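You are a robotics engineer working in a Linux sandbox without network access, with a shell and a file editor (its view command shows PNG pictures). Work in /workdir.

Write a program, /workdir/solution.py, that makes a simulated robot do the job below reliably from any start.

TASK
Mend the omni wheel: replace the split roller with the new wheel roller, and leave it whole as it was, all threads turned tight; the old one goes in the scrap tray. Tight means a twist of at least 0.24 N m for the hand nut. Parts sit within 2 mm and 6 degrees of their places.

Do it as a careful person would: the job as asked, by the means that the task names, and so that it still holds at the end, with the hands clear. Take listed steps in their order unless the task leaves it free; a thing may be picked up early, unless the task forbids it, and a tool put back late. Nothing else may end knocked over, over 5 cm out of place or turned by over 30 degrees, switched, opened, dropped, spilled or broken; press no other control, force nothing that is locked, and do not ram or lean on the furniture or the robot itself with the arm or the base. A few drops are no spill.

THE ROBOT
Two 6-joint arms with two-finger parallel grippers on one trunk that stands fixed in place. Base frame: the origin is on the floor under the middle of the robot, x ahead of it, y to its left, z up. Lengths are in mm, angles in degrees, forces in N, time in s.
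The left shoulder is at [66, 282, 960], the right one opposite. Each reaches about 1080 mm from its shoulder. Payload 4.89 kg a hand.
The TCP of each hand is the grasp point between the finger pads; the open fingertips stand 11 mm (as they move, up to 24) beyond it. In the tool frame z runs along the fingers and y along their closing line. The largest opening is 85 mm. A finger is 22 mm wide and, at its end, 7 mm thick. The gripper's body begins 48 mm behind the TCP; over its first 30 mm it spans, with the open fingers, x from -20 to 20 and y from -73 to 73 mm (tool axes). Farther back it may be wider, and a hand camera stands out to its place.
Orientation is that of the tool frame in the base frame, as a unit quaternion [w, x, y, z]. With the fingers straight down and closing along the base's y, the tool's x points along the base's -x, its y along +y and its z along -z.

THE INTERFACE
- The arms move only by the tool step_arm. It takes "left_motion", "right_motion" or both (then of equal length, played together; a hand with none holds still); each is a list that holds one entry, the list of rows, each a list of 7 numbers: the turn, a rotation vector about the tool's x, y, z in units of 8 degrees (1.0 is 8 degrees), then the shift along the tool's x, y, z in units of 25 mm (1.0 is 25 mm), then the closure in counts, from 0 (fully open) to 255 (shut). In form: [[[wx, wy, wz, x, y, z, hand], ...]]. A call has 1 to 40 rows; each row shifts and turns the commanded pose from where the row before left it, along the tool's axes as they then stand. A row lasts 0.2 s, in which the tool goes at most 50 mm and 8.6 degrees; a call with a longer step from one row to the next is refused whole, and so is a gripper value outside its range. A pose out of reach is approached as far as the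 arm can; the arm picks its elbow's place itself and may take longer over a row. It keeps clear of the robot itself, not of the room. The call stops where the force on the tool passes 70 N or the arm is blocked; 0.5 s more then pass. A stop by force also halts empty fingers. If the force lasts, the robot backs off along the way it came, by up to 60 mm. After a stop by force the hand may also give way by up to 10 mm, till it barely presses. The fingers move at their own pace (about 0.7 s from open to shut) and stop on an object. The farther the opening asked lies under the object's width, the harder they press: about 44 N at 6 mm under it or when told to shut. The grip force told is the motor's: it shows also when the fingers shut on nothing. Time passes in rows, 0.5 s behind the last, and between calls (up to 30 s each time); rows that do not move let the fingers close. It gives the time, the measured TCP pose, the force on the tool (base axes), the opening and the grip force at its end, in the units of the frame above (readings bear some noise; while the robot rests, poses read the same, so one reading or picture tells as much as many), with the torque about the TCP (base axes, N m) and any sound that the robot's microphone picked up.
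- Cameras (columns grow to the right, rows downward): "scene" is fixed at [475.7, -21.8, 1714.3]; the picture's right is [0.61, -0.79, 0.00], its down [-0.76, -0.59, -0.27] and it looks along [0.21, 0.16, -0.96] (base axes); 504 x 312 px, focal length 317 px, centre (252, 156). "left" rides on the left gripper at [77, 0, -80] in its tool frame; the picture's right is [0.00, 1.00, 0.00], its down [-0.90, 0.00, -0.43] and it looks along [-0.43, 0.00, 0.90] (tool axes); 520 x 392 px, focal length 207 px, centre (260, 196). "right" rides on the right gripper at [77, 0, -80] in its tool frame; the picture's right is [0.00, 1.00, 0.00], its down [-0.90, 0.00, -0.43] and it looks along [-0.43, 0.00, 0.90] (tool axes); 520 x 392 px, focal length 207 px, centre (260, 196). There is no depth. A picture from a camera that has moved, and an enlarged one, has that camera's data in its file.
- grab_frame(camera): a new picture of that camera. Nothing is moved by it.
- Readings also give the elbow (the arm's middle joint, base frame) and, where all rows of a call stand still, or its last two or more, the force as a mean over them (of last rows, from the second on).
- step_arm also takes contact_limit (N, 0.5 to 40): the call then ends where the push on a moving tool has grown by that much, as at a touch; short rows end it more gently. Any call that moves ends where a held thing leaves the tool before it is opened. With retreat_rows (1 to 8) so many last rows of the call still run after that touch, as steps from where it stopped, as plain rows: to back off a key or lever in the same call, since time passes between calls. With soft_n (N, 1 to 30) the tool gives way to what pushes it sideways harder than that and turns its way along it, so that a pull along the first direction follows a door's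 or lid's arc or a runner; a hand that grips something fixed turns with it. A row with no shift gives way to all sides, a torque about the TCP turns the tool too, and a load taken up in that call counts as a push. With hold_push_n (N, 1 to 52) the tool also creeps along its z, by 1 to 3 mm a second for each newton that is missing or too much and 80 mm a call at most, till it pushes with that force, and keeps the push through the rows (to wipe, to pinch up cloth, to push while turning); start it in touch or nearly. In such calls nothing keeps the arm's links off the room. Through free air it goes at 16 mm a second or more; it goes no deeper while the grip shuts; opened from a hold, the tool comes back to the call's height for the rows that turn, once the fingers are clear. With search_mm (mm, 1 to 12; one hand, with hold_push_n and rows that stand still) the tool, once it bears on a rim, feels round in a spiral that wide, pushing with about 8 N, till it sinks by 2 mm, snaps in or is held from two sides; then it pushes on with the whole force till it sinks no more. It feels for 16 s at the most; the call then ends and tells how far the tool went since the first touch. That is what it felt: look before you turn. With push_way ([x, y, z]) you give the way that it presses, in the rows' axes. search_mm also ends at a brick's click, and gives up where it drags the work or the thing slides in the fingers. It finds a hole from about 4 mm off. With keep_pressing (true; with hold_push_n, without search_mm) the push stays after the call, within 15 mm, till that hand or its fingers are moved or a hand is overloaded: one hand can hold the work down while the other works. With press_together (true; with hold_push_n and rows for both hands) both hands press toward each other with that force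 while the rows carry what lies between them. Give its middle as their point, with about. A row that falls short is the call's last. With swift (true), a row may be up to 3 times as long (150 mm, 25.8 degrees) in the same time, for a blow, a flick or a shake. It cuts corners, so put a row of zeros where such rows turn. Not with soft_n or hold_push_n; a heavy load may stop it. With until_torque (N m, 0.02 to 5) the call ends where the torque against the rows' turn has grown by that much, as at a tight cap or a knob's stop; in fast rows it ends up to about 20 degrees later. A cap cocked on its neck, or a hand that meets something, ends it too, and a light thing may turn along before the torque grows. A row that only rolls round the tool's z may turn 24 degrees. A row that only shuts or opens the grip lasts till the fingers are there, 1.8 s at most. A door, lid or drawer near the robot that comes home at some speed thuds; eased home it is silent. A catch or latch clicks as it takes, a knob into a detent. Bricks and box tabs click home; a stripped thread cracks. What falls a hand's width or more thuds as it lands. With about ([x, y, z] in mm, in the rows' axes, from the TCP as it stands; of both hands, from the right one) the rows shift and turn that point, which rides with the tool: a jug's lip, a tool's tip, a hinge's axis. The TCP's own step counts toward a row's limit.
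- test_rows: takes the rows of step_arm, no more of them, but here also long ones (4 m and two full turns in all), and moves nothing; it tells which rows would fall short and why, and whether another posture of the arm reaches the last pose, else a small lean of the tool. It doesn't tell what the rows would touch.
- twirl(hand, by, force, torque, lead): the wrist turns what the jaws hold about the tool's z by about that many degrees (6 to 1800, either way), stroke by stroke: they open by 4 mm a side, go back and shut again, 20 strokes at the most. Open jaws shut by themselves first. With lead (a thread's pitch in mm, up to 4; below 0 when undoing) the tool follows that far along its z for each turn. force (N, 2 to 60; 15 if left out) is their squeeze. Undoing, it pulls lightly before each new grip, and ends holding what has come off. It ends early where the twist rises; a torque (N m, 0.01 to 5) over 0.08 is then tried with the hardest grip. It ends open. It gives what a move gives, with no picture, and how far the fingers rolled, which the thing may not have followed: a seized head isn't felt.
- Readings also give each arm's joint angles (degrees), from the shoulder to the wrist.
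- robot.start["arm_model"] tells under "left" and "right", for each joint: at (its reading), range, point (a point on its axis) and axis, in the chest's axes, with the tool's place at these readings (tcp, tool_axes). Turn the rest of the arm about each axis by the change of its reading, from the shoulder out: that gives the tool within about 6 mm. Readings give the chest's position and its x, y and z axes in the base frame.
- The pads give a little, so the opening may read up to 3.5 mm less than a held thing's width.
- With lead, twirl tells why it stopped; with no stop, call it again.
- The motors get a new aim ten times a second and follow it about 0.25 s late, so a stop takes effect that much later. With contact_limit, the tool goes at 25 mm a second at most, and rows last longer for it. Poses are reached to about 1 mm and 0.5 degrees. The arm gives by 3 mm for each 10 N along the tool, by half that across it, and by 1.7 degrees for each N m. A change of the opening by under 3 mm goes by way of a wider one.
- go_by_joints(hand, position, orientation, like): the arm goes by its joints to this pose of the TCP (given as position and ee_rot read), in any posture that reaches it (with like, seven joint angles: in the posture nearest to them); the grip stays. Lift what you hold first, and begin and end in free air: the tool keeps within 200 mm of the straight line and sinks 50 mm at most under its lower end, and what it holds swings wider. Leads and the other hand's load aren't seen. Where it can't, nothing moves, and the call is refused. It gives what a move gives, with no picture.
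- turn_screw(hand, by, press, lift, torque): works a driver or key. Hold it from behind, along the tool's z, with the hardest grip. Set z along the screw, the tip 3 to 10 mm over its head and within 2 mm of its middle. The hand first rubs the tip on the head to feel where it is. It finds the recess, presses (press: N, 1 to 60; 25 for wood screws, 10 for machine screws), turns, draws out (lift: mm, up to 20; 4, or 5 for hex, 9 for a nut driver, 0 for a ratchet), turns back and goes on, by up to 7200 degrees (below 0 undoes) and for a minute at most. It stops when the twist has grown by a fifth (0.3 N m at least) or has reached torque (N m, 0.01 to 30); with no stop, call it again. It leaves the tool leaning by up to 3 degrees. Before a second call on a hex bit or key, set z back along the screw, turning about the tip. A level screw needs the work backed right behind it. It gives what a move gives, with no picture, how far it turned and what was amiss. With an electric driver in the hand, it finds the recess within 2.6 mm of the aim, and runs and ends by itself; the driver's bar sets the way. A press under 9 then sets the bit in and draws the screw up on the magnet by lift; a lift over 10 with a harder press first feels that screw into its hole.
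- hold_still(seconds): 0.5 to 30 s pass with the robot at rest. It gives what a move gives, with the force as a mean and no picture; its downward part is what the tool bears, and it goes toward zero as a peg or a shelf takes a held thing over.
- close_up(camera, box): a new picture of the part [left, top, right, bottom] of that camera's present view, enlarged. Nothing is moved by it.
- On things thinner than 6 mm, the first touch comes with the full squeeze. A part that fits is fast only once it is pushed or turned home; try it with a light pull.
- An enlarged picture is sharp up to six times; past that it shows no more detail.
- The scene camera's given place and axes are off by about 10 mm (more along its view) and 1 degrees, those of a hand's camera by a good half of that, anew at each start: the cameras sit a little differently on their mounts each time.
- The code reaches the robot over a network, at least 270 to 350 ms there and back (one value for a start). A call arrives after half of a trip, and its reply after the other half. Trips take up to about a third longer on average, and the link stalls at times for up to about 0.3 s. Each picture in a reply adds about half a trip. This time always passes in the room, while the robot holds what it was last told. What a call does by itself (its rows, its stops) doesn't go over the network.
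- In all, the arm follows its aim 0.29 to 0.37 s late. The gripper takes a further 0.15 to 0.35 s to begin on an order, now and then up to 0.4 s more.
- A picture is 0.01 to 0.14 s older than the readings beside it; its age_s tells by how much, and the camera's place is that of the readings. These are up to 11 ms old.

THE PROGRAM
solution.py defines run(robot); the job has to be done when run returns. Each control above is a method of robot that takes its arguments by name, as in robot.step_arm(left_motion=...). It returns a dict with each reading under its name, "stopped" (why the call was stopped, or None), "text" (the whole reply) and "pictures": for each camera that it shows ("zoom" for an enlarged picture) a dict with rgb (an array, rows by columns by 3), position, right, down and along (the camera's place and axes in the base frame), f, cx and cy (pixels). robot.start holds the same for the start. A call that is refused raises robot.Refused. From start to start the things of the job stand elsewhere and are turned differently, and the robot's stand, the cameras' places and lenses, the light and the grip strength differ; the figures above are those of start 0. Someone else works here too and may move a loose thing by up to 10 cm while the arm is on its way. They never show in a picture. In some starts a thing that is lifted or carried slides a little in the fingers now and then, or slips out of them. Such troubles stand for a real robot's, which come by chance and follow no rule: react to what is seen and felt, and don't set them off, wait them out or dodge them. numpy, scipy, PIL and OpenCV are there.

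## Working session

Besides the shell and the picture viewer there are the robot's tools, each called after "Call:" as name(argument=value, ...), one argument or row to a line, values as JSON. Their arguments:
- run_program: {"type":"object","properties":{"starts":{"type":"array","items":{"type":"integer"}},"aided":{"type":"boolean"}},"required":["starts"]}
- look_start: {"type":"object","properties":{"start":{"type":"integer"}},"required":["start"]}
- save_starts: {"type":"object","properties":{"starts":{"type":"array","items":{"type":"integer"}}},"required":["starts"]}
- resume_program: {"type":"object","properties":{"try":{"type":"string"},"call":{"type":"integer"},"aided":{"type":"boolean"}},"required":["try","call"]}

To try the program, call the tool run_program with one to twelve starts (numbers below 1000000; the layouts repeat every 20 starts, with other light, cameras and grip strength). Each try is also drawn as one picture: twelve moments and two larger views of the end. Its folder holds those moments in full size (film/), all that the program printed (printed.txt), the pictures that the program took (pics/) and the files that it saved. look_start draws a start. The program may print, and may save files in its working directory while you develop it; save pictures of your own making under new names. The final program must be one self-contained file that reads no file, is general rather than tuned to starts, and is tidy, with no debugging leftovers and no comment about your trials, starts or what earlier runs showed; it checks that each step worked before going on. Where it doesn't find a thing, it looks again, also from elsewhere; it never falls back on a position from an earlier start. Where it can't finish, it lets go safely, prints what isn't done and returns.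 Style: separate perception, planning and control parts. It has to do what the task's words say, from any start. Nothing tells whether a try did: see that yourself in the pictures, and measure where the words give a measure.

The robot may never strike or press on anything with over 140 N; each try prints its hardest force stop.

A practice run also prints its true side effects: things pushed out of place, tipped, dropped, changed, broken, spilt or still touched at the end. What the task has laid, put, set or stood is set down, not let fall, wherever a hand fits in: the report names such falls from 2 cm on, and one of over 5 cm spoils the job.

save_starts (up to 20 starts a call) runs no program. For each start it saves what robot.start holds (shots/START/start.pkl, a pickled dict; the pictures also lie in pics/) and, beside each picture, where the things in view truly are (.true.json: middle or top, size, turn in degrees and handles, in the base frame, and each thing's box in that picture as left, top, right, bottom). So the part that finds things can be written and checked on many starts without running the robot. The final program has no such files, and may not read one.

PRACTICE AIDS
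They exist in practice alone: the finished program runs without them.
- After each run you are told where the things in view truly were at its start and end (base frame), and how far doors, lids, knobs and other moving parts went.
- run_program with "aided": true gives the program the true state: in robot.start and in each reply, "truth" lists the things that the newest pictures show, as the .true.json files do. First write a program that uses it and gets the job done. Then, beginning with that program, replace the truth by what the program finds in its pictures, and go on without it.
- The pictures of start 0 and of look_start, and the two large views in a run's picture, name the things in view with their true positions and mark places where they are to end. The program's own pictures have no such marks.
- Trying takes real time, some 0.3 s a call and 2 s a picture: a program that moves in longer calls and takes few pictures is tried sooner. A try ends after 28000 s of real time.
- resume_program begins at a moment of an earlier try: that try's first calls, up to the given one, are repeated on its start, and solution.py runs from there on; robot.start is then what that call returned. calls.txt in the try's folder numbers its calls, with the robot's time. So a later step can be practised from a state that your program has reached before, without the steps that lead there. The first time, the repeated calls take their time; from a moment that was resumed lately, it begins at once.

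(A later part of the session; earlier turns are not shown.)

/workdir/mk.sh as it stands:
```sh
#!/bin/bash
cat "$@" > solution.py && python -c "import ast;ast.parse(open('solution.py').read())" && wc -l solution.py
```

```bash
cd /workdir && ls && wc -l src/*.py && cat b.sh && cat x_dbg.py && cat x_drop3.py
```

```text
an1.py
b.sh
e1.py
e10.py
e11.py
e2.py
e3.py
e4.py
e5.py
e6.py
e7.py
e8.py
e9.py
ed.py
ev.py
good_022
good_024
good_029
lf.py
lg.py
lib0.py
lint.py
main.py
mk.sh
mock.py
mont.py
pics
pk.py
rect.py
runs
shots
solution.py
src
src_031
src_033
start0
t10.py
t11.py
t12.py
t13.py
t14.py
t15.py
t16.py
t17.py
t18.py
t19.py
t2.py
t20.py
t21.py
t22.py
t23.py
t24.py
t25.py
t26.py
t27.py
t28.py
t29.py
t3.py
t30.py
t31.py
t4.py
t5.py
t6.py
t7.py
t8.py
t9.py
t_cal.py
t_dim.py
t_dim2.py
t_lib.py
tools_list.py
v
vw.py
x_dbg.py
x_drop.py
x_drop2.py
x_drop3.py
x_full.py
x_main.py
x_slip.py
x_slip2.py
x_t.py
x_util.py
  119 src/00_head.py
  130 src/10_parts.py
  440 src/20_vision.py
  115 src/30_plan.py
  137 src/40_hand.py
  641 src/50_job.py
 1582 total
#!/bin/bash
# b.sh [dbg files]
./mk.sh src/[0-9]*.py "$@"


# ---------------------------------------------------------------- debug layer
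import pickle, traceback, functools, time as _time
np.set_printoptions(suppress=True, precision=2, linewidth=220)
DBG = dict(t=0.0, n=0, depth=0, truth={}, job=None, log=None, look=0)
TRUE_NAME = {"hub cap": "hub cap", "hand nut": "hand nut", "sprocket": "drive sprocket", "cover": "wheel cover",
             "split roller": "split roller", "hub": "wheel hub"}
def L(*a):
    if DBG['log'] is None: DBG['log'] = open('log.txt', 'w')
    print(f"{DBG['n']:4d} {DBG['t']:6.1f} " + '  ' * DBG['depth'] + ' '.join(str(x) for x in a), file=DBG['log'], flush=True)
def fmt(x):
    if isinstance(x, Pose): return f"<{x.p.round(2)} y{x.yaw:.1f} t{min(x.tilt,180-x.tilt):.1f}>"
    if isinstance(x, Part): return x.name
    if isinstance(x, View): return f"view{getattr(x,'n','')}"
    if isinstance(x, (tuple, list)): return '(' + ', '.join(fmt(y) for y in x[:8]) + ')'
    if isinstance(x, (float, np.floating)): return f"{x:.2f}"
    if isinstance(x, np.ndarray): return str(x.round(2))
    if isinstance(x, (Hand, Job, Eye)): return ''
    if isinstance(x, partial): return x.func.__name__
    if callable(x): return getattr(x, '__name__', '?')
    if isinstance(x, dict): return '{' + ', '.join(f'{fmt(k)}: {fmt(v)}' for k, v in x.items()) + '}'
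    return str(x)
class Proxy:
    def __init__(s, r): s.r = r; s.start = r.start; s.Refused = r.Refused
    def __getattr__(s, name):
        f = getattr(s.r, name)
        def call(**k):
            DBG['n'] += 1
            try: o = f(**k)
            except s.r.Refused as e:
                L('REFUSED', name, e); raise
            DBG['t'] = o.get('time', DBG['t'])
            if o.get('truth'): DBG['truth'] = o['truth']
            if name == 'step_arm':
                side = 'left' if 'left_motion' in k else 'right'
                rows = k[side + '_motion'][0]
                opts = {a: (np.round(b, 1).tolist() if a == 'push_way' else b) for a, b in k.items() if not a.endswith('motion')}
                extra = [l[:150] for l in o['text'].split('\n') if not l.startswith(('left_', 'right_', 'chest', 'time', 'right joints', 'left joints')) and l.strip()]
                w, x, y, z = o[side + '_ee_rot']; R = Rotation.from_quat([x, y, z, w]).as_matrix()
                L(f". {side[0]}{len(rows)} g{rows[-1][6]:.0f} {opts if opts else ''} p={np.array(o[side+'_position'])} y{bearing(R[:,1])-90:.1f} F={np.array(o[side+'_ft_force'])} Tz={o[side+'_ft_torque'][2]} w={o[side+'_width']}",
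                  *(['STOP'] if o['stopped'] else []), *extra)
            return o
        return call
def traced(f, label, before=True):
    @functools.wraps(f)
    def g(*a, **k):
        args = ' '.join(x for x in map(fmt, a) if x)
        if before: L('>', label, args)
        DBG['depth'] += 1; c = _time.process_time()
        try: r = f(*a, **k)
        except (Failure, Mishap) as e:
            DBG['depth'] -= 1; L('!!', label, type(e).__name__, e); raise
        DBG['depth'] -= 1
        if r is not None or not before: L('<', label, '' if before else args, '=>', fmt(r), f'[{_time.process_time()-c:.1f}s]' if not before else '')
        return r
    return g
import inspect
for _n, _f in list(vars(Job).items()):
    if inspect.isfunction(_f) and not inspect.isgeneratorfunction(_f) and _n not in ('__init__', 'seat', 'mounted', 'steps', 'travel', 'clearance', 'height_over', 'carried_pose', 'things', 'loose_grasp'):
        setattr(Job, _n, traced(_f, _n))
for _n in ('match_part', 'measure_part', 'measure_held', 'measure_on_shaft', 'spot_wheel', 'spot_at_wheel', 'measure_stray_roller', 'measure_fallen', 'other_way_up', 'choose_lane', 'plan_roll', 'measure_wheel', 'calibrate', 'green_shares', 'choose_spots'):
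    globals()[_n] = traced(globals()[_n], _n, False)
_look = Eye.look
def look(self, *a, **k):
    v = _look(self, *a, **k); DBG['look'] += 1; v.n = DBG['look']
    d = dict(vars(v)); d['rgb'] = np.clip(v.rgb, 0, 255).astype(np.uint8); d['truth'] = DBG['truth']
    for key in ('told', 'camera', 'tool'): d[key] = (d[key].p, d[key].R)
    pickle.dump(d, open(f"v{v.n:03d}.pkl", 'wb'))
    tr = ''
    if a and DBG['truth']:
        near = sorted((t for t in DBG['truth'] if 'centre' in t), key=lambda t: np.linalg.norm(np.array(t['centre']) - a[0]))[:1]
        tr = ' '.join(f"TRUE {t['name']} {t['centre']} y{t['yaw']} t{t.get('tilt')}" for t in near)
    load = self.hand.load
    if load and DBG['truth']:
        near = min((t for t in DBG['truth'] if 'centre' in t), key=lambda t: np.linalg.norm(np.array(t['centre']) - self.hand.pose.outer([0, 0, 21])))
        tr = f"HELD {near['name']} intool {self.hand.pose.inner(near['centre']).round(1)} y{near['yaw']} t{near.get('tilt')}"
    L('@ view', v.n, *map(fmt, a), tr)
    return v
Eye.look = look
_run = run
def run(robot):
    try: _run(Proxy(robot))
    except Exception:
        L(traceback.format_exc()); print(traceback.format_exc()[-600:])
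    print('sim time', DBG['t'], 'calls', DBG['n'], 'looks', DBG['look'])

# ---- practice only: drop parts on the way until one lands awkwardly, then leave it to the program's own recovery
_play = Hand.play; _steps0 = Job.steps
_cut = dict(row=None); _count = {}
def play(self, rows, **options):
    if _cut['row'] is None or not self.load: return _play(self, rows, **options)
    k, _cut['row'] = int(_cut['row'] * len(rows)), None
    opened = closure_for(self.load.width + 10)
    rows = [[*map(float, row), self.closure if i < k else opened] for i, row in enumerate(rows)]
    self.load, self.closure = None, opened
    self.note(self.robot.step_arm(**{f"{self.side}_motion": [rows]}, **options))
Hand.play = play
def _true(part):
    return next((t for t in DBG['truth'] if t['name'] == TRUE_NAME[part.name]), None)
def _peek(job, part):
    job.travel(viewpoint(job.hand, job.hub.p, 0, 10, 0, 440)); job.eye.look()
    t = _true(part)
    if not t: job.robot.grab_frame(camera='scene'); t = _true(part)
    return t
def _awkward(job, part, spot):
    hand = job.hand
    rng = np.random.default_rng(int(abs(job.robot.start['left_ft_force'][0] * 1000 + job.hub.p[0] + part.width * 77 + DBG['n'])))
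    for i in range(6):
        job.travel(job.carried_pose(job.seat(part).p + job.clearance(part) * UP) @ job.held.inverse())
        target = (job.carried_pose(spot) @ job.held.inverse()).shifted(22 * UP)
        _cut['row'] = rng.uniform(0.15, 0.8)
        job.travel(target)
        hand.set_opening(part.opening); hand.rest(8)
        t = _peek(job, part)
        if not t: print('LAND', part.name, 'not seen'); break
        c = np.array(t['centre']); r = flat_distance(c, job.hub.p)
        if t['tilt'] > 7 or r > 300 or c[2] < 700 or r < 45 or i == 5:
            print('LAND', part.name, 'r', round(r), 'tilt', t['tilt'], 'z', t['foot_top_z'], 'call', DBG['n']); L('DROP', part.name, t)
            break
        job.where[part] = Pose.level(at_height(c, t['foot_top_z'][0]), t['yaw'])
        job.grasp(part, job.loose_grasp(part)); hand.creep(12, 6)
    job.travel(target.shifted(10 * UP))
    raise Mishap('dropped')
_bring = Job.bring
def bring(self, part, target, clear):
    _count[part] = _count.get(part, 0) + 1
    if _count[part] <= 1 and part in (CAP, NUT, SPROCKET): _awkward(self, part, target.p)
    return _bring(self, part, target, clear)
Job.bring = bring
def _safe(job, part):
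    try:
        job.lay_aside(part)
        t = _peek(job, part)
        print('OK' if t and t['tilt'] < 3 else 'WRONG', part.name, t and t['tilt'])
    except (Failure, Mishap) as m:
        print('FAILED', part.name, m, 'call', DBG['n']); job.hand.set_opening(part.opening); job.hand.rest(2); job.held = None
        job.hand.move(job.hand.pose.shifted(100 * UP))
        if job.mounted(part): raise
Job.steps = lambda self: [('survey', self.survey)] + [(p.name, partial(_safe, self, p)) for p in (CAP, NUT, SPROCKET)]
del Job.steps
Job.steps = _steps0
```

```bash
cd /workdir && cat src/00_head.py src/10_parts.py src/20_vision.py
```

```text
"""Replace the split roller of an omni wheel.

One hand (the worker) strips the wheel, swaps the roller and builds the wheel up
again; the other (the helper) holds the wheel down while the cap is pulled off.
Lengths are in mm, angles in degrees, forces in N, torques in N m.
"""
from dataclasses import dataclass, replace
from functools import partial

import cv2
import numpy as np
from scipy import ndimage
from scipy.optimize import least_squares
from scipy.spatial.transform import Rotation

UP = np.array([0.0, 0.0, 1.0])
SHUT = 255.0
MOST_ROWS = 40


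class Failure(Exception):
    """A step could not be done."""


class Mishap(Exception):
    """A part slipped or did not get to its place; it has to be found and taken again."""


# =============================================================================
# Geometry
# =============================================================================

def turn(axis, degrees):
    return Rotation.from_euler(axis, degrees, degrees=True).as_matrix()


def heading(degrees):
    return turn("z", degrees)[:, 0]


def bearing(vector):
    return float(np.degrees(np.arctan2(vector[1], vector[0])))


def nearest(angle, to, period=360.0):
    """The angle, shifted by whole periods to lie as near as it can to another."""
    return to + (angle - to + period / 2) % period - period / 2


def flat_distance(a, b):
    return float(np.hypot(a[0] - b[0], a[1] - b[1]))


def passing_distance(start, end, point):
    """How near the straight way from start to end comes to a point, seen from above."""
    way = at_height(end - start, 0)
    return flat_distance(start + way * np.clip((point - start) @ way / (way @ way + 1e-9), 0, 1), point)


def at_height(point, z):
    return np.array([point[0], point[1], z], float)


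@dataclass(frozen=True)
class Pose:
    """A frame in the base frame: its origin p and its axes, the columns of R."""
    p: np.ndarray
    R: np.ndarray

    @staticmethod
    def level(p, yaw=0.0):
        return Pose(np.array(p, float), turn("z", yaw))

    @property
    def yaw(self):
        return bearing(self.R[:, 0])

    @property
    def tilt(self):
        return float(np.degrees(np.arccos(np.clip(self.R[2, 2], -1, 1))))

    def __matmul__(self, other):
        return Pose(self.outer(other.p), self.R @ other.R)

    def inverse(self):
        return Pose(-self.p @ self.R, self.R.T)

    def outer(self, points):
        return np.asarray(points) @ self.R.T + self.p

    def inner(self, points):
        return (np.asarray(points) - self.p) @ self.R

    def shifted(self, offset):
        return Pose(self.p + offset, self.R)

    def no_lower_than(self, z):
        return Pose(at_height(self.p, max(self.p[2], z)), self.R)

    def nudged(self, step):
        """Shifted by step[:3] and turned by the rotation vector step[3:], in its own axes."""
        return self @ Pose(np.array(step[:3], float),
                           Rotation.from_rotvec(step[3:], degrees=True).as_matrix())


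def fingertip(width):
    """How far the fingertips stand beyond the TCP at this opening."""
    return float(np.interp(width, [0, 28, 36, 45, 57, 70, 85], [24, 24, 23.2, 21.9, 19.5, 16, 11]))


def tool_at(point, yaw, pitch=0.0):
    """The tool pointing down; its camera is behind it as it heads along yaw."""
    return Pose(np.array(point, float), turn("z", yaw) @ np.diag([-1.0, 1.0, -1.0]) @ turn("y", pitch))


def closure_for(width):
    return float(np.clip(3 * (85.2 - width), 0, SHUT))


# =============================================================================
# The parts
# =============================================================================

class Shape:
    """A body lofted through closed rings of points."""

    def __init__(self, rings, top_rim_only=False):
        self.rings = np.array(rings, float)
        self.top_rim_only = top_rim_only
        self.along = np.roll(self.rings, -1, axis=1) - self.rings
        self.middles = self.rings + self.along / 2
        self.across = np.diff(self.rings, axis=0)
        axis = self.rings[-1].mean(0) - self.rings[0].mean(0)
        end = np.broadcast_to(axis, self.rings[:1].shape)
        walls = np.cross(self.along[:-1], np.diff(self.middles, axis=0))
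        normals = np.concatenate([-end, walls, end])
        self.normals = normals / np.linalg.norm(normals, axis=-1, keepdims=True)

    def outline(self, eye):
        """Points, directions and outward normals of the edges that bound it, seen from eye."""
        sight = eye - self.middles
        below = np.sum(self.normals[:-1] * sight, -1) > 0
        above = np.sum(self.normals[1:] * sight, -1) > 0
        rim = below != above
        if self.top_rim_only:
            facing = np.sum(self.normals[-2] * sight[-1], -1) / np.linalg.norm(sight[-1], axis=-1)
            rim[:-1] = False
            rim[-1] |= facing > 0.2
            return self.middles[rim], self.along[rim], self.normals[:-1][rim]
        walls, before = self.normals[1:-1], np.roll(self.normals[1:-1], 1, axis=1)
        points = self.rings[:-1] + self.across / 2
        side = ((np.sum(walls * (eye - points), -1) > 0)
                != (np.sum(before * (eye - points), -1) > 0))
        return (np.concatenate([self.middles[rim], points[side]]),
                np.concatenate([self.along[rim], self.across[side]]),
                np.concatenate([(self.normals[:-1] + self.normals[1:])[rim], (walls + before)[side]]))


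def ring(radius, z, count=72):
    """A level ring; radius is a number or a function of the angle."""
    angles = np.arange(count) * 360.0 / count
    r = radius(angles) if callable(radius) else radius
    return np.stack([r * np.cos(np.radians(angles)), r * np.sin(np.radians(angles)),
                     np.full(count, float(z))], -1)


def spoked_ring(z):
    """The outline that hub and cover share; the x axis passes through a roller's bay."""
    corners = np.array([(68.3, -17.75), (52.3, -17.75), (37.0, -11.45), (37.0, 11.45), (52.3, 17.75),
                        (68.3, 17.75), *(70.65 * heading(a)[:2] for a in (18.5, 22.5, 26.5)),
                        (turn("z", 45) @ [68.3, -17.75, 0])[:2]])
    bay = np.concatenate([np.linspace(a, b, int(np.linalg.norm(b - a) / 2) + 1, endpoint=False)
                          for a, b in zip(corners, corners[1:])])
    bay = np.column_stack([bay, np.full(len(bay), float(z))])
    return np.concatenate([bay @ turn("z", 45 * k).T for k in range(8)])


def nut_ring(z, inset=0.0):
    return ring(lambda a: 17.2 + 0.65 * np.cos(np.radians(12 * a)) - inset, z, 144)


def sprocket_ring(z):
    return ring(lambda a: np.interp(abs(nearest(a, 0, 22.5)), [0, 2.8, 5.6, 8.4, 11.25],
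                                    [28.0, 25.3, 23.7, 23.2, 22.85]), z, 128)


def oblong(length, width):
    return np.array([[1, 1, 0], [-1, 1, 0], [-1, -1, 0], [1, -1, 0]]) * [length / 2, width / 2, 0]


@dataclass(frozen=True, eq=False)
class Part:
    """What is known of a thing. Its origin is the middle of its underside, or a roller's middle."""
    name: str
    colour: str
    footprint: np.ndarray        # its outline from above ...
    waist: float                 # ... at this height over the origin
    period: float                # it looks the same when turned by this much
    shape: Shape = None
    width: float = 0.0           # between the fingers
    opening: float = 0.0         # of the fingers as they come down round it
    grip: float = 0.0            # the TCP's height over the origin
    seat: Pose = None            # its place in the hub's frame
    underside: float = 0.0       # how far it reaches below the origin

    @property
    def radius(self):
        return float(np.linalg.norm(self.footprint[:, :2], axis=1).max())

    def tipped(self, pose, lean):
        """The pose, turned by a rotation vector about the middle of the part's waist."""
        return pose.nudged([0, 0, self.waist, *lean]).nudged([0, 0, -self.waist, 0, 0, 0])


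BARREL = Shape([ring(10.9 - 1.9 * t * t, 16.2 * t, 48)[:, [2, 0, 1]] for t in np.linspace(-1, 1, 25)])

CAP = Part("hub cap", "red", ring(11, 0), 7, 360,
           Shape([ring(10.9, z) for z in np.linspace(1, 11, 10)] + [ring(9.95, 13.7)]),
           width=22, opening=36, grip=26.5, seat=Pose.level([0, 0, 49.5]))
NUT = Part("hand nut", "yellow", nut_ring(0), 9, 30,
           Shape([nut_ring(3.4, 1.1), nut_ring(4.5), nut_ring(8.7), nut_ring(12.9), nut_ring(14, 1.1)]),
           width=35.3, opening=48, grip=26.5, seat=Pose.level([0, 0, 34]))
SPROCKET = Part("sprocket", "black", sprocket_ring(0), 2, 22.5,
                Shape([sprocket_ring(1), sprocket_ring(3)]),
                width=30, opening=42, grip=30, seat=Pose.level([0, 0, 18]))
COVER = Part("cover", "grey", spoked_ring(0), 5, 45,
             Shape([spoked_ring(0), spoked_ring(7)], top_rim_only=True),
             width=40, opening=52, grip=32.5, seat=Pose.level([0, 0, 0]))
NEW_ROLLER = Part("new roller", "green", oblong(33, 20), 0, 180, BARREL,
                  width=21.5, opening=29, grip=21.5, seat=Pose.level([62, 0, -3], 90), underside=11)
OLD_ROLLER = replace(NEW_ROLLER, name="split roller", colour="olive")
HUB = Part("hub", "grey", spoked_ring(0), 0, 45,
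           Shape([spoked_ring(-8), spoked_ring(0)], top_rim_only=True))
TRAY = Part("scrap tray", "red", oblong(110, 90), 24, 180)

HUB_HEIGHT = 27.0        # of the hub's top face, the origin of its frame, over the bench
SHAFT_LENGTH = 58.0      # over that face
CRADLE_HEIGHT = 17.0     # of the new roller's middle over the bench
CRADLE_RADIUS = 33.0
TRAY_FLOOR = 4.0
COVER_THICKNESS = 7.0
CAP_TOP = 64.2
THREAD_LENGTH = 10.5


def bay_middle(hub, bay):
    return hub.outer(turn("z", 45 * bay) @ NEW_ROLLER.seat.p)


# =============================================================================
# Perception
# =============================================================================

BENCH_RGB = np.array([200.0, 165.0, 112.0])   # every picture is balanced so that the bench looks so
CONTRAST = {                                  # colour mixes that are high on a part, nil on the bench
    "grey": np.array([0.15, -0.86, 1.0]),
    "green": np.array([-0.60, 1.0, -0.40]),
    "red": np.array([0.60, -1.0, 0.40]),
    "yellow": np.array([0.05, 0.62, -1.0]),
    "black": np.array([-0.4, -0.4, -0.2]),
    "olive": np.array([-1.0, 0.3, 0.2]),
}


def tints(rgb):
    """Logarithms of how much redder, bluer and lighter than the bench a colour is."""
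    r, g, b = np.moveaxis(np.log((rgb + 4) / (BENCH_RGB + 4)), -1, 0)
    return r - g, b - g, g


class View:
    """A picture with its camera; for a hand's camera also the tool that may hide things."""

    def __init__(self, picture, tool=None, width=None):
        self.rgb = picture["rgb"].astype(np.float32)
        axes = np.column_stack([picture["right"], picture["down"], picture["along"]])
        self.told = Pose(np.array(picture["position"], float), Rotation.from_matrix(axes).as_matrix())
        self.camera = self.told
        self.f = picture["f"]
        self.centre = np.array([picture["cx"], picture["cy"]]) - 0.5
        self.tool, self.width = tool, width

    def bench_colour(self):
        """The deepest tan that fills a fair part of the picture, or None."""
        pixels = cv2.blur(self.rgb, (3, 3))[::3, ::3].reshape(-1, 3)
        warm, blue, light = tints(pixels)
        tan = (abs(warm) < 0.18) & (light > -0.8)
        levels = np.arange(-0.2, 0.2, 0.01)
        shares = np.array([np.mean(tan & (abs(blue - level) < 0.025)) for level in levels])
        peaks = (shares > 0.035) & (shares == ndimage.maximum_filter1d(shares, 9))
        if not peaks.any():
            return None
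        return np.median(pixels[tan & (abs(blue - levels[peaks][0]) < 0.035)], axis=0)

    def balance(self, bench_rgb):
        if bench_rgb is not None:
            self.rgb *= (BENCH_RGB / bench_rgb).astype(np.float32)
        return self

    def project(self, points):
        local = self.camera.inner(points)
        return self.f * local[..., :2] / np.maximum(local[..., 2:], 1.0) + self.centre

    def magnification(self, point):
        """Pixels to the mm at that point."""
        return self.f / np.linalg.norm(point - self.camera.p)

    def sample(self, image, pixels):
        grid = pixels.astype(np.float32)
        return cv2.remap(image, grid[..., 0], grid[..., 1], cv2.INTER_LINEAR,
                         borderMode=cv2.BORDER_REPLICATE)

    def sees(self, points):
        """Which points lie in the picture and are not behind the gripper."""
        pixels = self.project(points)
        seen = np.all((pixels > 2) & (pixels < np.array(self.rgb.shape[1::-1]) - 3), -1)
        if self.tool is None:
            return seen
        eye, local = self.tool.inner(self.camera.p), self.tool.inner(points)
        tip, run = fingertip(self.width), np.maximum(eye[0] - local[..., 0], 1e-3)
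        for x in (-12.0, -6.0, 0.0, 6.0, 12.0):
            crossing = eye + (local - eye) * ((eye[0] - x) / run)[..., None]
            back, out = tip - crossing[..., 2], abs(crossing[..., 1]) - self.width / 2
            finger = (back > -1) & (out > -0.7) & (out < 9 + np.maximum(0.7 * back, 2 * back - 45))
            seen &= ~((finger | (back > 55)) & (local[..., 0] < x))
        return seen


class Map:
    """Views laid out on a level plane, x along the columns and y along the rows."""

    def __init__(self, views, middle, radius, cell):
        steps = np.arange(-radius, radius + cell / 2, cell)
        x, y = np.meshgrid(steps, steps)
        self.cell = cell
        self.points = np.stack([x, y, 0 * x], -1) + middle
        self.seen = np.array([view.sees(self.points) for view in views])
        layers = []
        for view in views:
            blur = cell * view.magnification(middle) / 3
            picture = cv2.GaussianBlur(view.rgb, (0, 0), max(blur, 0.3))
            layers.append(view.sample(picture, view.project(self.points)))
        self.warm, self.blue, self.light = tints(np.array(layers))

    def mask(self, colour):
        """At each place, the share of the views which show that colour there."""
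        warm, blue, light = self.warm, self.blue, self.light
        shows = {
            "bench": (abs(warm) < 0.1) & (blue < 0.12) & (blue > -0.25) & (light > -0.7),
            "green": (warm < -0.45) & (blue < 0.25),
            "red": (warm > 0.42) & (blue > -0.05),
            "yellow": (blue < -0.5) & (warm > -0.25) & (warm < 0.4),
            "grey": (blue > 0.17) & (warm > -0.4) & (warm < 0.05) & (light > -0.9),
            "black": (light < -1.0) & (abs(warm) < 0.45),
            "olive": (light < -0.6) & (warm < -0.04) & (warm > -0.45) & (blue < 0.25),
        }[colour]
        return np.sum(shows & self.seen, 0) / np.maximum(np.sum(self.seen, 0), 1)

    def distance(self, point):
        return np.linalg.norm(self.points[..., :2] - point[:2], axis=-1)

    def share(self, mask, kernel):
        """At each place, the share of the kernel's cells that the mask fills."""
< truncated lines 364-409 >
...eil(span) - 3, np.ceil(span) + 3.1, 0.5)
    image = view.rgb @ CONTRAST[part.colour].astype(np.float32)
    lines = view.sample(image, pixels[:, None] + steps[:, None] * normals[:, None])
    fall = -ndimage.gaussian_filter1d(lines, 1.6, axis=1, order=1, mode="nearest")
    crest = (fall > np.roll(fall, 1, 1)) & (fall >= np.roll(fall, -1, 1)) & (abs(steps) <= span)
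    best = np.argmax(crest * fall * (1 - 0.4 * (steps / span) ** 2).clip(0), 1).clip(1, len(steps) - 2)
    index = np.arange(len(points))
    before, top, after = (fall[index, best + k] for k in (-1, 0, 1))
    good = crest[index, best] & (top > max(0.6, 0.3 * np.percentile(top, 75)))
    shift = steps[best] + 0.25 * (after - before) / np.maximum(2 * top - before - after, 1e-6)
    return Edges(points[good], (pixels + shift[:, None] * normals)[good], normals[good], len(points))


LEVEL = np.array([9.0, 9.0, 0.02, 0.01, 0.01, 9.0])      # how freely a fit may shift and turn a pose
ANY_HEIGHT = np.array([9.0, 9.0, 9.0, 0.01, 0.01, 9.0])
ON_SHAFT = np.array([0.3, 0.3, 9.0, 0.01, 0.01, 9.0])
NO_ROLL = np.array([9.0, 9.0, 9.0, 0.01, 9.0, 9.0])
ANY_POSE = np.full(6, 9.0)
CLOSE = (3.0, 1.5, 0.7, 0.5)                             # how far each round of a fit seeks the edges
WIDE = (6.0, 4.0, *CLOSE)


def fit_pose(views, part, guess, freedom=LEVEL, reaches=CLOSE):
    """Fit the part to the pictures; gives the pose and the share of its outline that agrees."""
    def misses(x):
        return np.concatenate([edges.misses(view, guess.nudged(x)) for view, edges in zip(views, found)])

    step = np.zeros(6)
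    for reach in reaches:
        found = [find_edges(view, part, guess.nudged(step), reach) for view in views]
        if len(misses(step)) < 8:
            return guess, 0.0
        scale = max(0.4, 0.3 * reach * views[0].magnification(guess.p))
        step = least_squares(lambda x: np.concatenate([tempered(misses(x), scale), x / freedom]), step,
                             x_scale=np.minimum(freedom, 1.0), max_nfev=12).x
    return guess.nudged(step), float(np.sum(abs(misses(step)) < 1.0) / sum(edges.sought for edges in found))


def agreement(view, part, pose, reach):
    """How much of the part's outline has an edge near it, nearer ones counting for more."""
    edges = find_edges(view, part, pose, reach)
    misses = edges.misses(view, pose) / view.magnification(pose.p)
    return float(np.sum(1 - np.minimum(abs(misses) / reach, 1)) / edges.sought)


def best_fit(views, part, guesses, freedom, reaches=CLOSE):
    """The best of the fits from the six likeliest of these guesses."""
    def promise(guess):
        return sum(agreement(view, part, guess, 0.7 * reaches[0]) for view in views)

    likeliest = sorted(guesses, key=promise, reverse=True)[:6]
    return max((fit_pose(views, part, guess, freedom, reaches) for guess in likeliest), key=lambda fit: fit[1])


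def tempered(misses, scale):
    """Residuals whose squares grow only slowly for outliers."""
    return np.sign(misses) * scale * np.sqrt(np.log1p((misses / scale) ** 2))


def match_part(views, part, near, radius, cell, shunned=(), surround=None):
    """The score and level pose of the likeliest patch of the part's colour and outline near a pose.

    Shunned are (point, radius) pairs; surround is the colour that the patch has to lie amid.
    """
    chart = Map(views, near.p + part.waist * UP, radius + part.radius + 32, cell)
    mask, handicap = chart.mask(part.colour), 9.0 * (chart.distance(near.p) > radius)
    for point, keep_off in shunned:
        handicap += 9.0 * (chart.distance(point) < keep_off)
    if surround:
        amid = chart.share(chart.mask(surround), chart.band(part.radius + 16, part.radius + 30))
        handicap += 2 * np.maximum(0.55 - amid, 0)
    found = []
    steps = np.arange(-7, 8) if part.period in (45, 180) else np.zeros(1)     # the others look round
    for yaw in near.yaw + steps * part.period / 15:
        inside = chart.stencil(part.footprint, yaw, part.radius + 12)
        gap = ndimage.distance_transform_edt(inside == 0) * cell
        halo = ((gap > 4) & (gap < 11)).astype(np.float32)
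        score, point = chart.peak(chart.share(mask, inside) - chart.share(mask, halo) - handicap)
        found.append((score, Pose.level(point - part.waist * UP, yaw)))
    return max(found, key=lambda item: item[0])


def match_at_heights(views, part, near, heights, radius, shunned=()):
    """The best match at any of these heights over a pose; views from several sides tell them apart."""
    return max((match_part(views, part, near.shifted(height * UP), radius, 1.5, shunned) for height in heights),
               key=lambda item: item[0])


def measure_part(view, part, near, radius):
    """The exact pose of a part that lies upright within radius of a pose, or None."""
    score, rough = match_part([view], part, near, radius, 1.0)
    yaws = np.arange(4) * part.period / 4 if part.period < 45 else [0.0]
    guesses = [Pose.level(rough.p, rough.yaw + yaw) for yaw in yaws if score > 0.3]
    pose, share = best_fit([view], part, [near, *guesses], LEVEL)
    needed = {OLD_ROLLER: 0.2, NEW_ROLLER: 0.4}.get(part, 0.55)     # cracks and forks break up an outline
    if share < needed:
        return None
    yaw = near.yaw if part is CAP else nearest(pose.yaw, near.yaw, part.period)
    return pose.nudged([0, 0, 0, 0, 0, yaw - pose.yaw])


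def measure_fallen(views, part, rough, floor_z):
    """The pose of a part that lies any way up near a level pose, or None."""
    _, level = match_at_heights(views, part, rough, range(-12, 25, 4), 25)
    tilts = range(0, 181, 20) if part in (CAP, NUT) else range(0, 50, 12)
    guesses = [part.tipped(level.shifted(height * UP), tilt * heading(way)) for height in (-8, -4, 0, 4, 8)
               for tilt in tilts for way in (range(0, 360, 30) if tilt % 180 else [0])]
    reaches = CLOSE if part is CAP else WIDE
    pose, _ = best_fit(views, part, guesses, ANY_POSE, reaches)
    turned = [pose.nudged([0, 0, 0, 0, 0, yaw]) for yaw in (0, 4, -4, 8, -8, 12)]
    flat = [measure_part(view, part, rough.shifted(height * UP), 25)
            for view in views[:2] for height in (0, 12)]
    pose, share = best_fit(views, part, [*turned, *filter(None, flat)], ANY_POSE, reaches)
    if share < 0.35:
        return None
    return part.tipped(pose, [180, 0, 0]) if other_way_up(views, part, pose, floor_z) else pose


def other_way_up(views, part, pose, floor_z):
    """The outline hardly tells top from bottom. But the cap's underside has a dark bore, the nut's
    a brass collar, and a sprocket that lies on its boss has its teeth up off what it lies on."""
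    if part not in (CAP, NUT):
        return part is SPROCKET and pose.tilt < 10 and 8 < pose.p[2] - floor_z < 16
    sights = [pose.inner(view.camera.p) for view in views]
    best = np.argmax([abs(sight[2]) / np.linalg.norm(sight) for sight in sights])
    view, sees_top = views[best], sights[best][2] > 0
    face = part.shape.rings[-1 if sees_top else 0, 0, 2]
    rings = [pose.outer(ring(radius, face)) for radius in ((2.5, 7.5) if part is CAP else (10.3, 14.8))]
    mark, plain = np.median(view.sample(view.rgb, view.project(rings)) @ CONTRAST[part.colour], axis=1)
    return sees_top == (mark < 0.72 * plain)


def measure_on_shaft(view, part, seat):
    """The pose of a part that is on the shaft, at its seat or higher, or None."""
    yaws = [0.0] if part is CAP else np.arange(0, part.period, 7.5)
    guesses = [Pose.level(seat.p + height * UP, seat.yaw + yaw)
               for height in np.arange(0, SHAFT_LENGTH + 1 - part.seat.p[2], 4) for yaw in yaws]
    pose, share = best_fit([view], part, guesses, ON_SHAFT)
    if share < 0.55 or flat_distance(pose.p, seat.p) > 3 or pose.p[2] < seat.p[2] - 3:
        return None
    height = pose.p[2] if pose.p[2] > seat.p[2] + 2 else seat.p[2]
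    return Pose.level(at_height(seat.p, height), nearest(pose.yaw, seat.yaw, part.period))


def measure_held(view, part, expected):
    """The pose of the part in the fingers: as high and level as expected unless it clearly slid."""
    slid = [expected.nudged([0, 0, height, 0, 0, yaw])
            for height, yaw in ((0, 0), (4, 0), (-4, 0), (-8, 0), (0, 5), (0, -5))]
    pose, share = expected, 0.15
    for guesses, freedom, gain in (([expected], LEVEL, 0.1), (slid, ANY_HEIGHT, 0.1),
                                   (slid, NO_ROLL if part.shape is BARREL else ANY_POSE, 0.15)):
        fit = best_fit([view], part, guesses, freedom)
        if fit[1] > share + gain:
            pose, share = fit
    return pose


def measure_stray_roller(views, rough, bench_z):
    """The pose of the new roller near a rough one, in its cradle or else on the bare bench."""
    guesses = [Pose.level(at_height(rough.p, bench_z + height), rough.yaw + yaw)
               for height in (CRADLE_HEIGHT, NEW_ROLLER.underside) for yaw in (0, 10, -10)]
    return best_fit(views, NEW_ROLLER, guesses, LEVEL, WIDE)[0]


def spot_at_wheel(views, part, hub, yaw):
    """The rough pose of a part that lies loose on top of the wheel or right beside it, or None."""
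    shunned = {COVER: [(hub.p, 40)], NEW_ROLLER: [(bay_middle(hub, bay), 18) for bay in range(1, 8)]}
    middle, heights = Pose.level(hub.p + part.underside * UP, yaw), range(0, max(21, int(part.seat.p[2]) + 7), 4)
    on_top = match_at_heights(views, part, middle, heights, HUB.radius, shunned.get(part, ()))
    beside = match_at_heights(views, part, middle, [-HUB_HEIGHT], 110, [(hub.p, HUB.radius + 5)])
    score, pose = max(on_top, beside, key=lambda item: item[0])
    return pose if score > 0.45 else None


def spot_clutter(views, point, radius):
    """(point, radius) pairs that cover whatever stands on the bench near a part of that radius."""
    chart = Map(views, point, radius + 40, 4.0)
    covered = (chart.mask("bench") == 0) & chart.seen.any(0) & (chart.distance(point) > radius + 6)
    return [(place, 3.0) for place in chart.points[ndimage.binary_opening(covered)]]


def spot_wheel(view, bench_z):
    """The score and place of the likeliest ring of green rollers amid bare bench."""
    chart = Map([view], np.array([650.0, 0.0, bench_z + HUB_HEIGHT]), 620, 4.0)
    green = chart.mask("green")
    rollers = np.minimum(chart.share(green, chart.band(50, 74)), 0.45)
    amid = np.minimum(chart.share(chart.mask("bench"), chart.band(82, 104)), 0.6)
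    return chart.peak(rollers * amid / 0.27 - 2 * chart.share(green, chart.band(0, 36)))


def measure_wheel(view, near, heights=(0.0,)):
    """The pose of the closed wheel near a point, and the share of the cover's rim that agrees."""
    found = []
    for height in heights:
        chart = Map([view], near + (height + COVER.waist) * UP, 115, 1.5)
        grey, green = chart.mask("grey"), chart.mask("green")
        for yaw in range(0, 45, 3):
            spokes = chart.stencil(COVER.footprint, yaw, 72)
            score, point = chart.peak(chart.share(grey, spokes * chart.band(40, 72))
                                      + chart.share(green, (1 - spokes) * chart.band(52, 72)))
            found.append((score, Pose.level(point - COVER.waist * UP, yaw)))
    likeliest = sorted(found, key=lambda item: -item[0])[:len(heights)]
    return max((fit_pose([view], COVER, pose, ANY_HEIGHT, (5.0, 3.0, 1.5, 0.7, 0.5))
                for _, pose in likeliest), key=lambda fit: fit[1])


def calibrate(views, poses, height=None):
    """Find the error of the camera's mount and the wheel's pose that make all the views agree.

    poses holds the wheel's pose as each view alone shows it; height is its z if that is known.
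    Also gives the share of the cover's rim that agrees.
    """
    rough = Pose.level(np.mean([pose.p for pose in poses], 0), poses[0].yaw)
    cameras = [view.camera for view in views]
    edges = [find_edges(view, COVER, Pose.level(pose.p, nearest(pose.yaw, rough.yaw, 45)), 0.6)
             for view, pose in zip(views, poses)]

    def wheel_for(x):
        for view, camera in zip(views, cameras):
            view.camera = camera.nudged(x[:6])
        return rough.nudged([*x[6:8], x[8] if height is None else height - rough.p[2], 0, 0, x[9]])

    def misses(x):
        wheel = wheel_for(x)
        return np.concatenate([found.misses(view, wheel) for view, found in zip(views, edges)])

    x = np.zeros(10)
    for scale in (5.0, 0.5, 0.5, 0.5):
        x = least_squares(lambda x: np.concatenate([tempered(misses(x), scale), x / 30]), x, max_nfev=25).x
        edges = [find_edges(view, COVER, wheel_for(x), 0.6) for view in views]
    return x[:6], wheel_for(x), np.sum(abs(misses(x)) < 1.0) / sum(found.sought for found in edges)


def green_shares(views, hub):
    """How much green each of the eight bays shows, beginning at the hub's x axis."""
    chart = Map(views, hub.p + 5 * UP, 80, 1.5)
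    green = chart.mask("green")
    return np.array([green[chart.distance(bay_middle(hub, bay)) < 7].mean() for bay in range(8)])


class Eye:
    """A hand's camera, with what has been learnt of its mount and its colours."""

    def __init__(self, hand):
        self.hand = hand
        self.whole = View(hand.robot.start["pictures"][hand.side])
        self.mount = hand.pose.inverse() @ self.whole.told
        self.mount_error = np.zeros(6)
        self.bench_rgb = self.whole.bench_colour()
        self.sightings = []

    def look(self, point=None, radius=0.0):
        """A new view: the whole picture, or one enlarged round a point."""
        hand = self.hand
        if point is None:
            reply = hand.robot.grab_frame(camera=hand.side)
        else:
            reply = hand.robot.close_up(camera=hand.side, box=self.box(point, radius))
        view = View(next(iter(reply["pictures"].values())), hand.pose, hand.width)
        self.sightings.append((hand.pose, view.told.p))
        if point is None and view.bench_colour() is not None:
            self.bench_rgb = view.bench_colour()
        return self.correct(view.balance(self.bench_rgb))

    def box(self, point, radius):
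        self.whole.camera = (self.hand.pose @ self.mount).nudged(self.mount_error)
        size = np.array(self.whole.rgb.shape[1::-1])
        depth = self.whole.camera.inner(point)[2]
        half = size / 2 * np.clip(2 * radius * self.whole.f / depth / size[1], 0.2, 1.0)
        middle = np.clip(self.whole.project(point), half, size - half)
        return [int(round(edge)) for edge in (*(middle - half), *(middle + half))]

    def correct(self, view):
        """Allow for the mount's error, and for the steady shift between camera and arm readings."""
        design = np.vstack([np.hstack([tool.R, np.eye(3)[:, :2]]) for tool, _ in self.sightings])
        gaps = np.concatenate([place - tool.outer(self.mount.p) for tool, place in self.sightings])
        shift = np.linalg.solve(design.T @ design + 0.01 * np.eye(5), design.T @ gaps)[3:]
        view.camera = Pose(view.told.p - [*shift, 0], view.told.R).nudged(self.mount_error)
        return view
```

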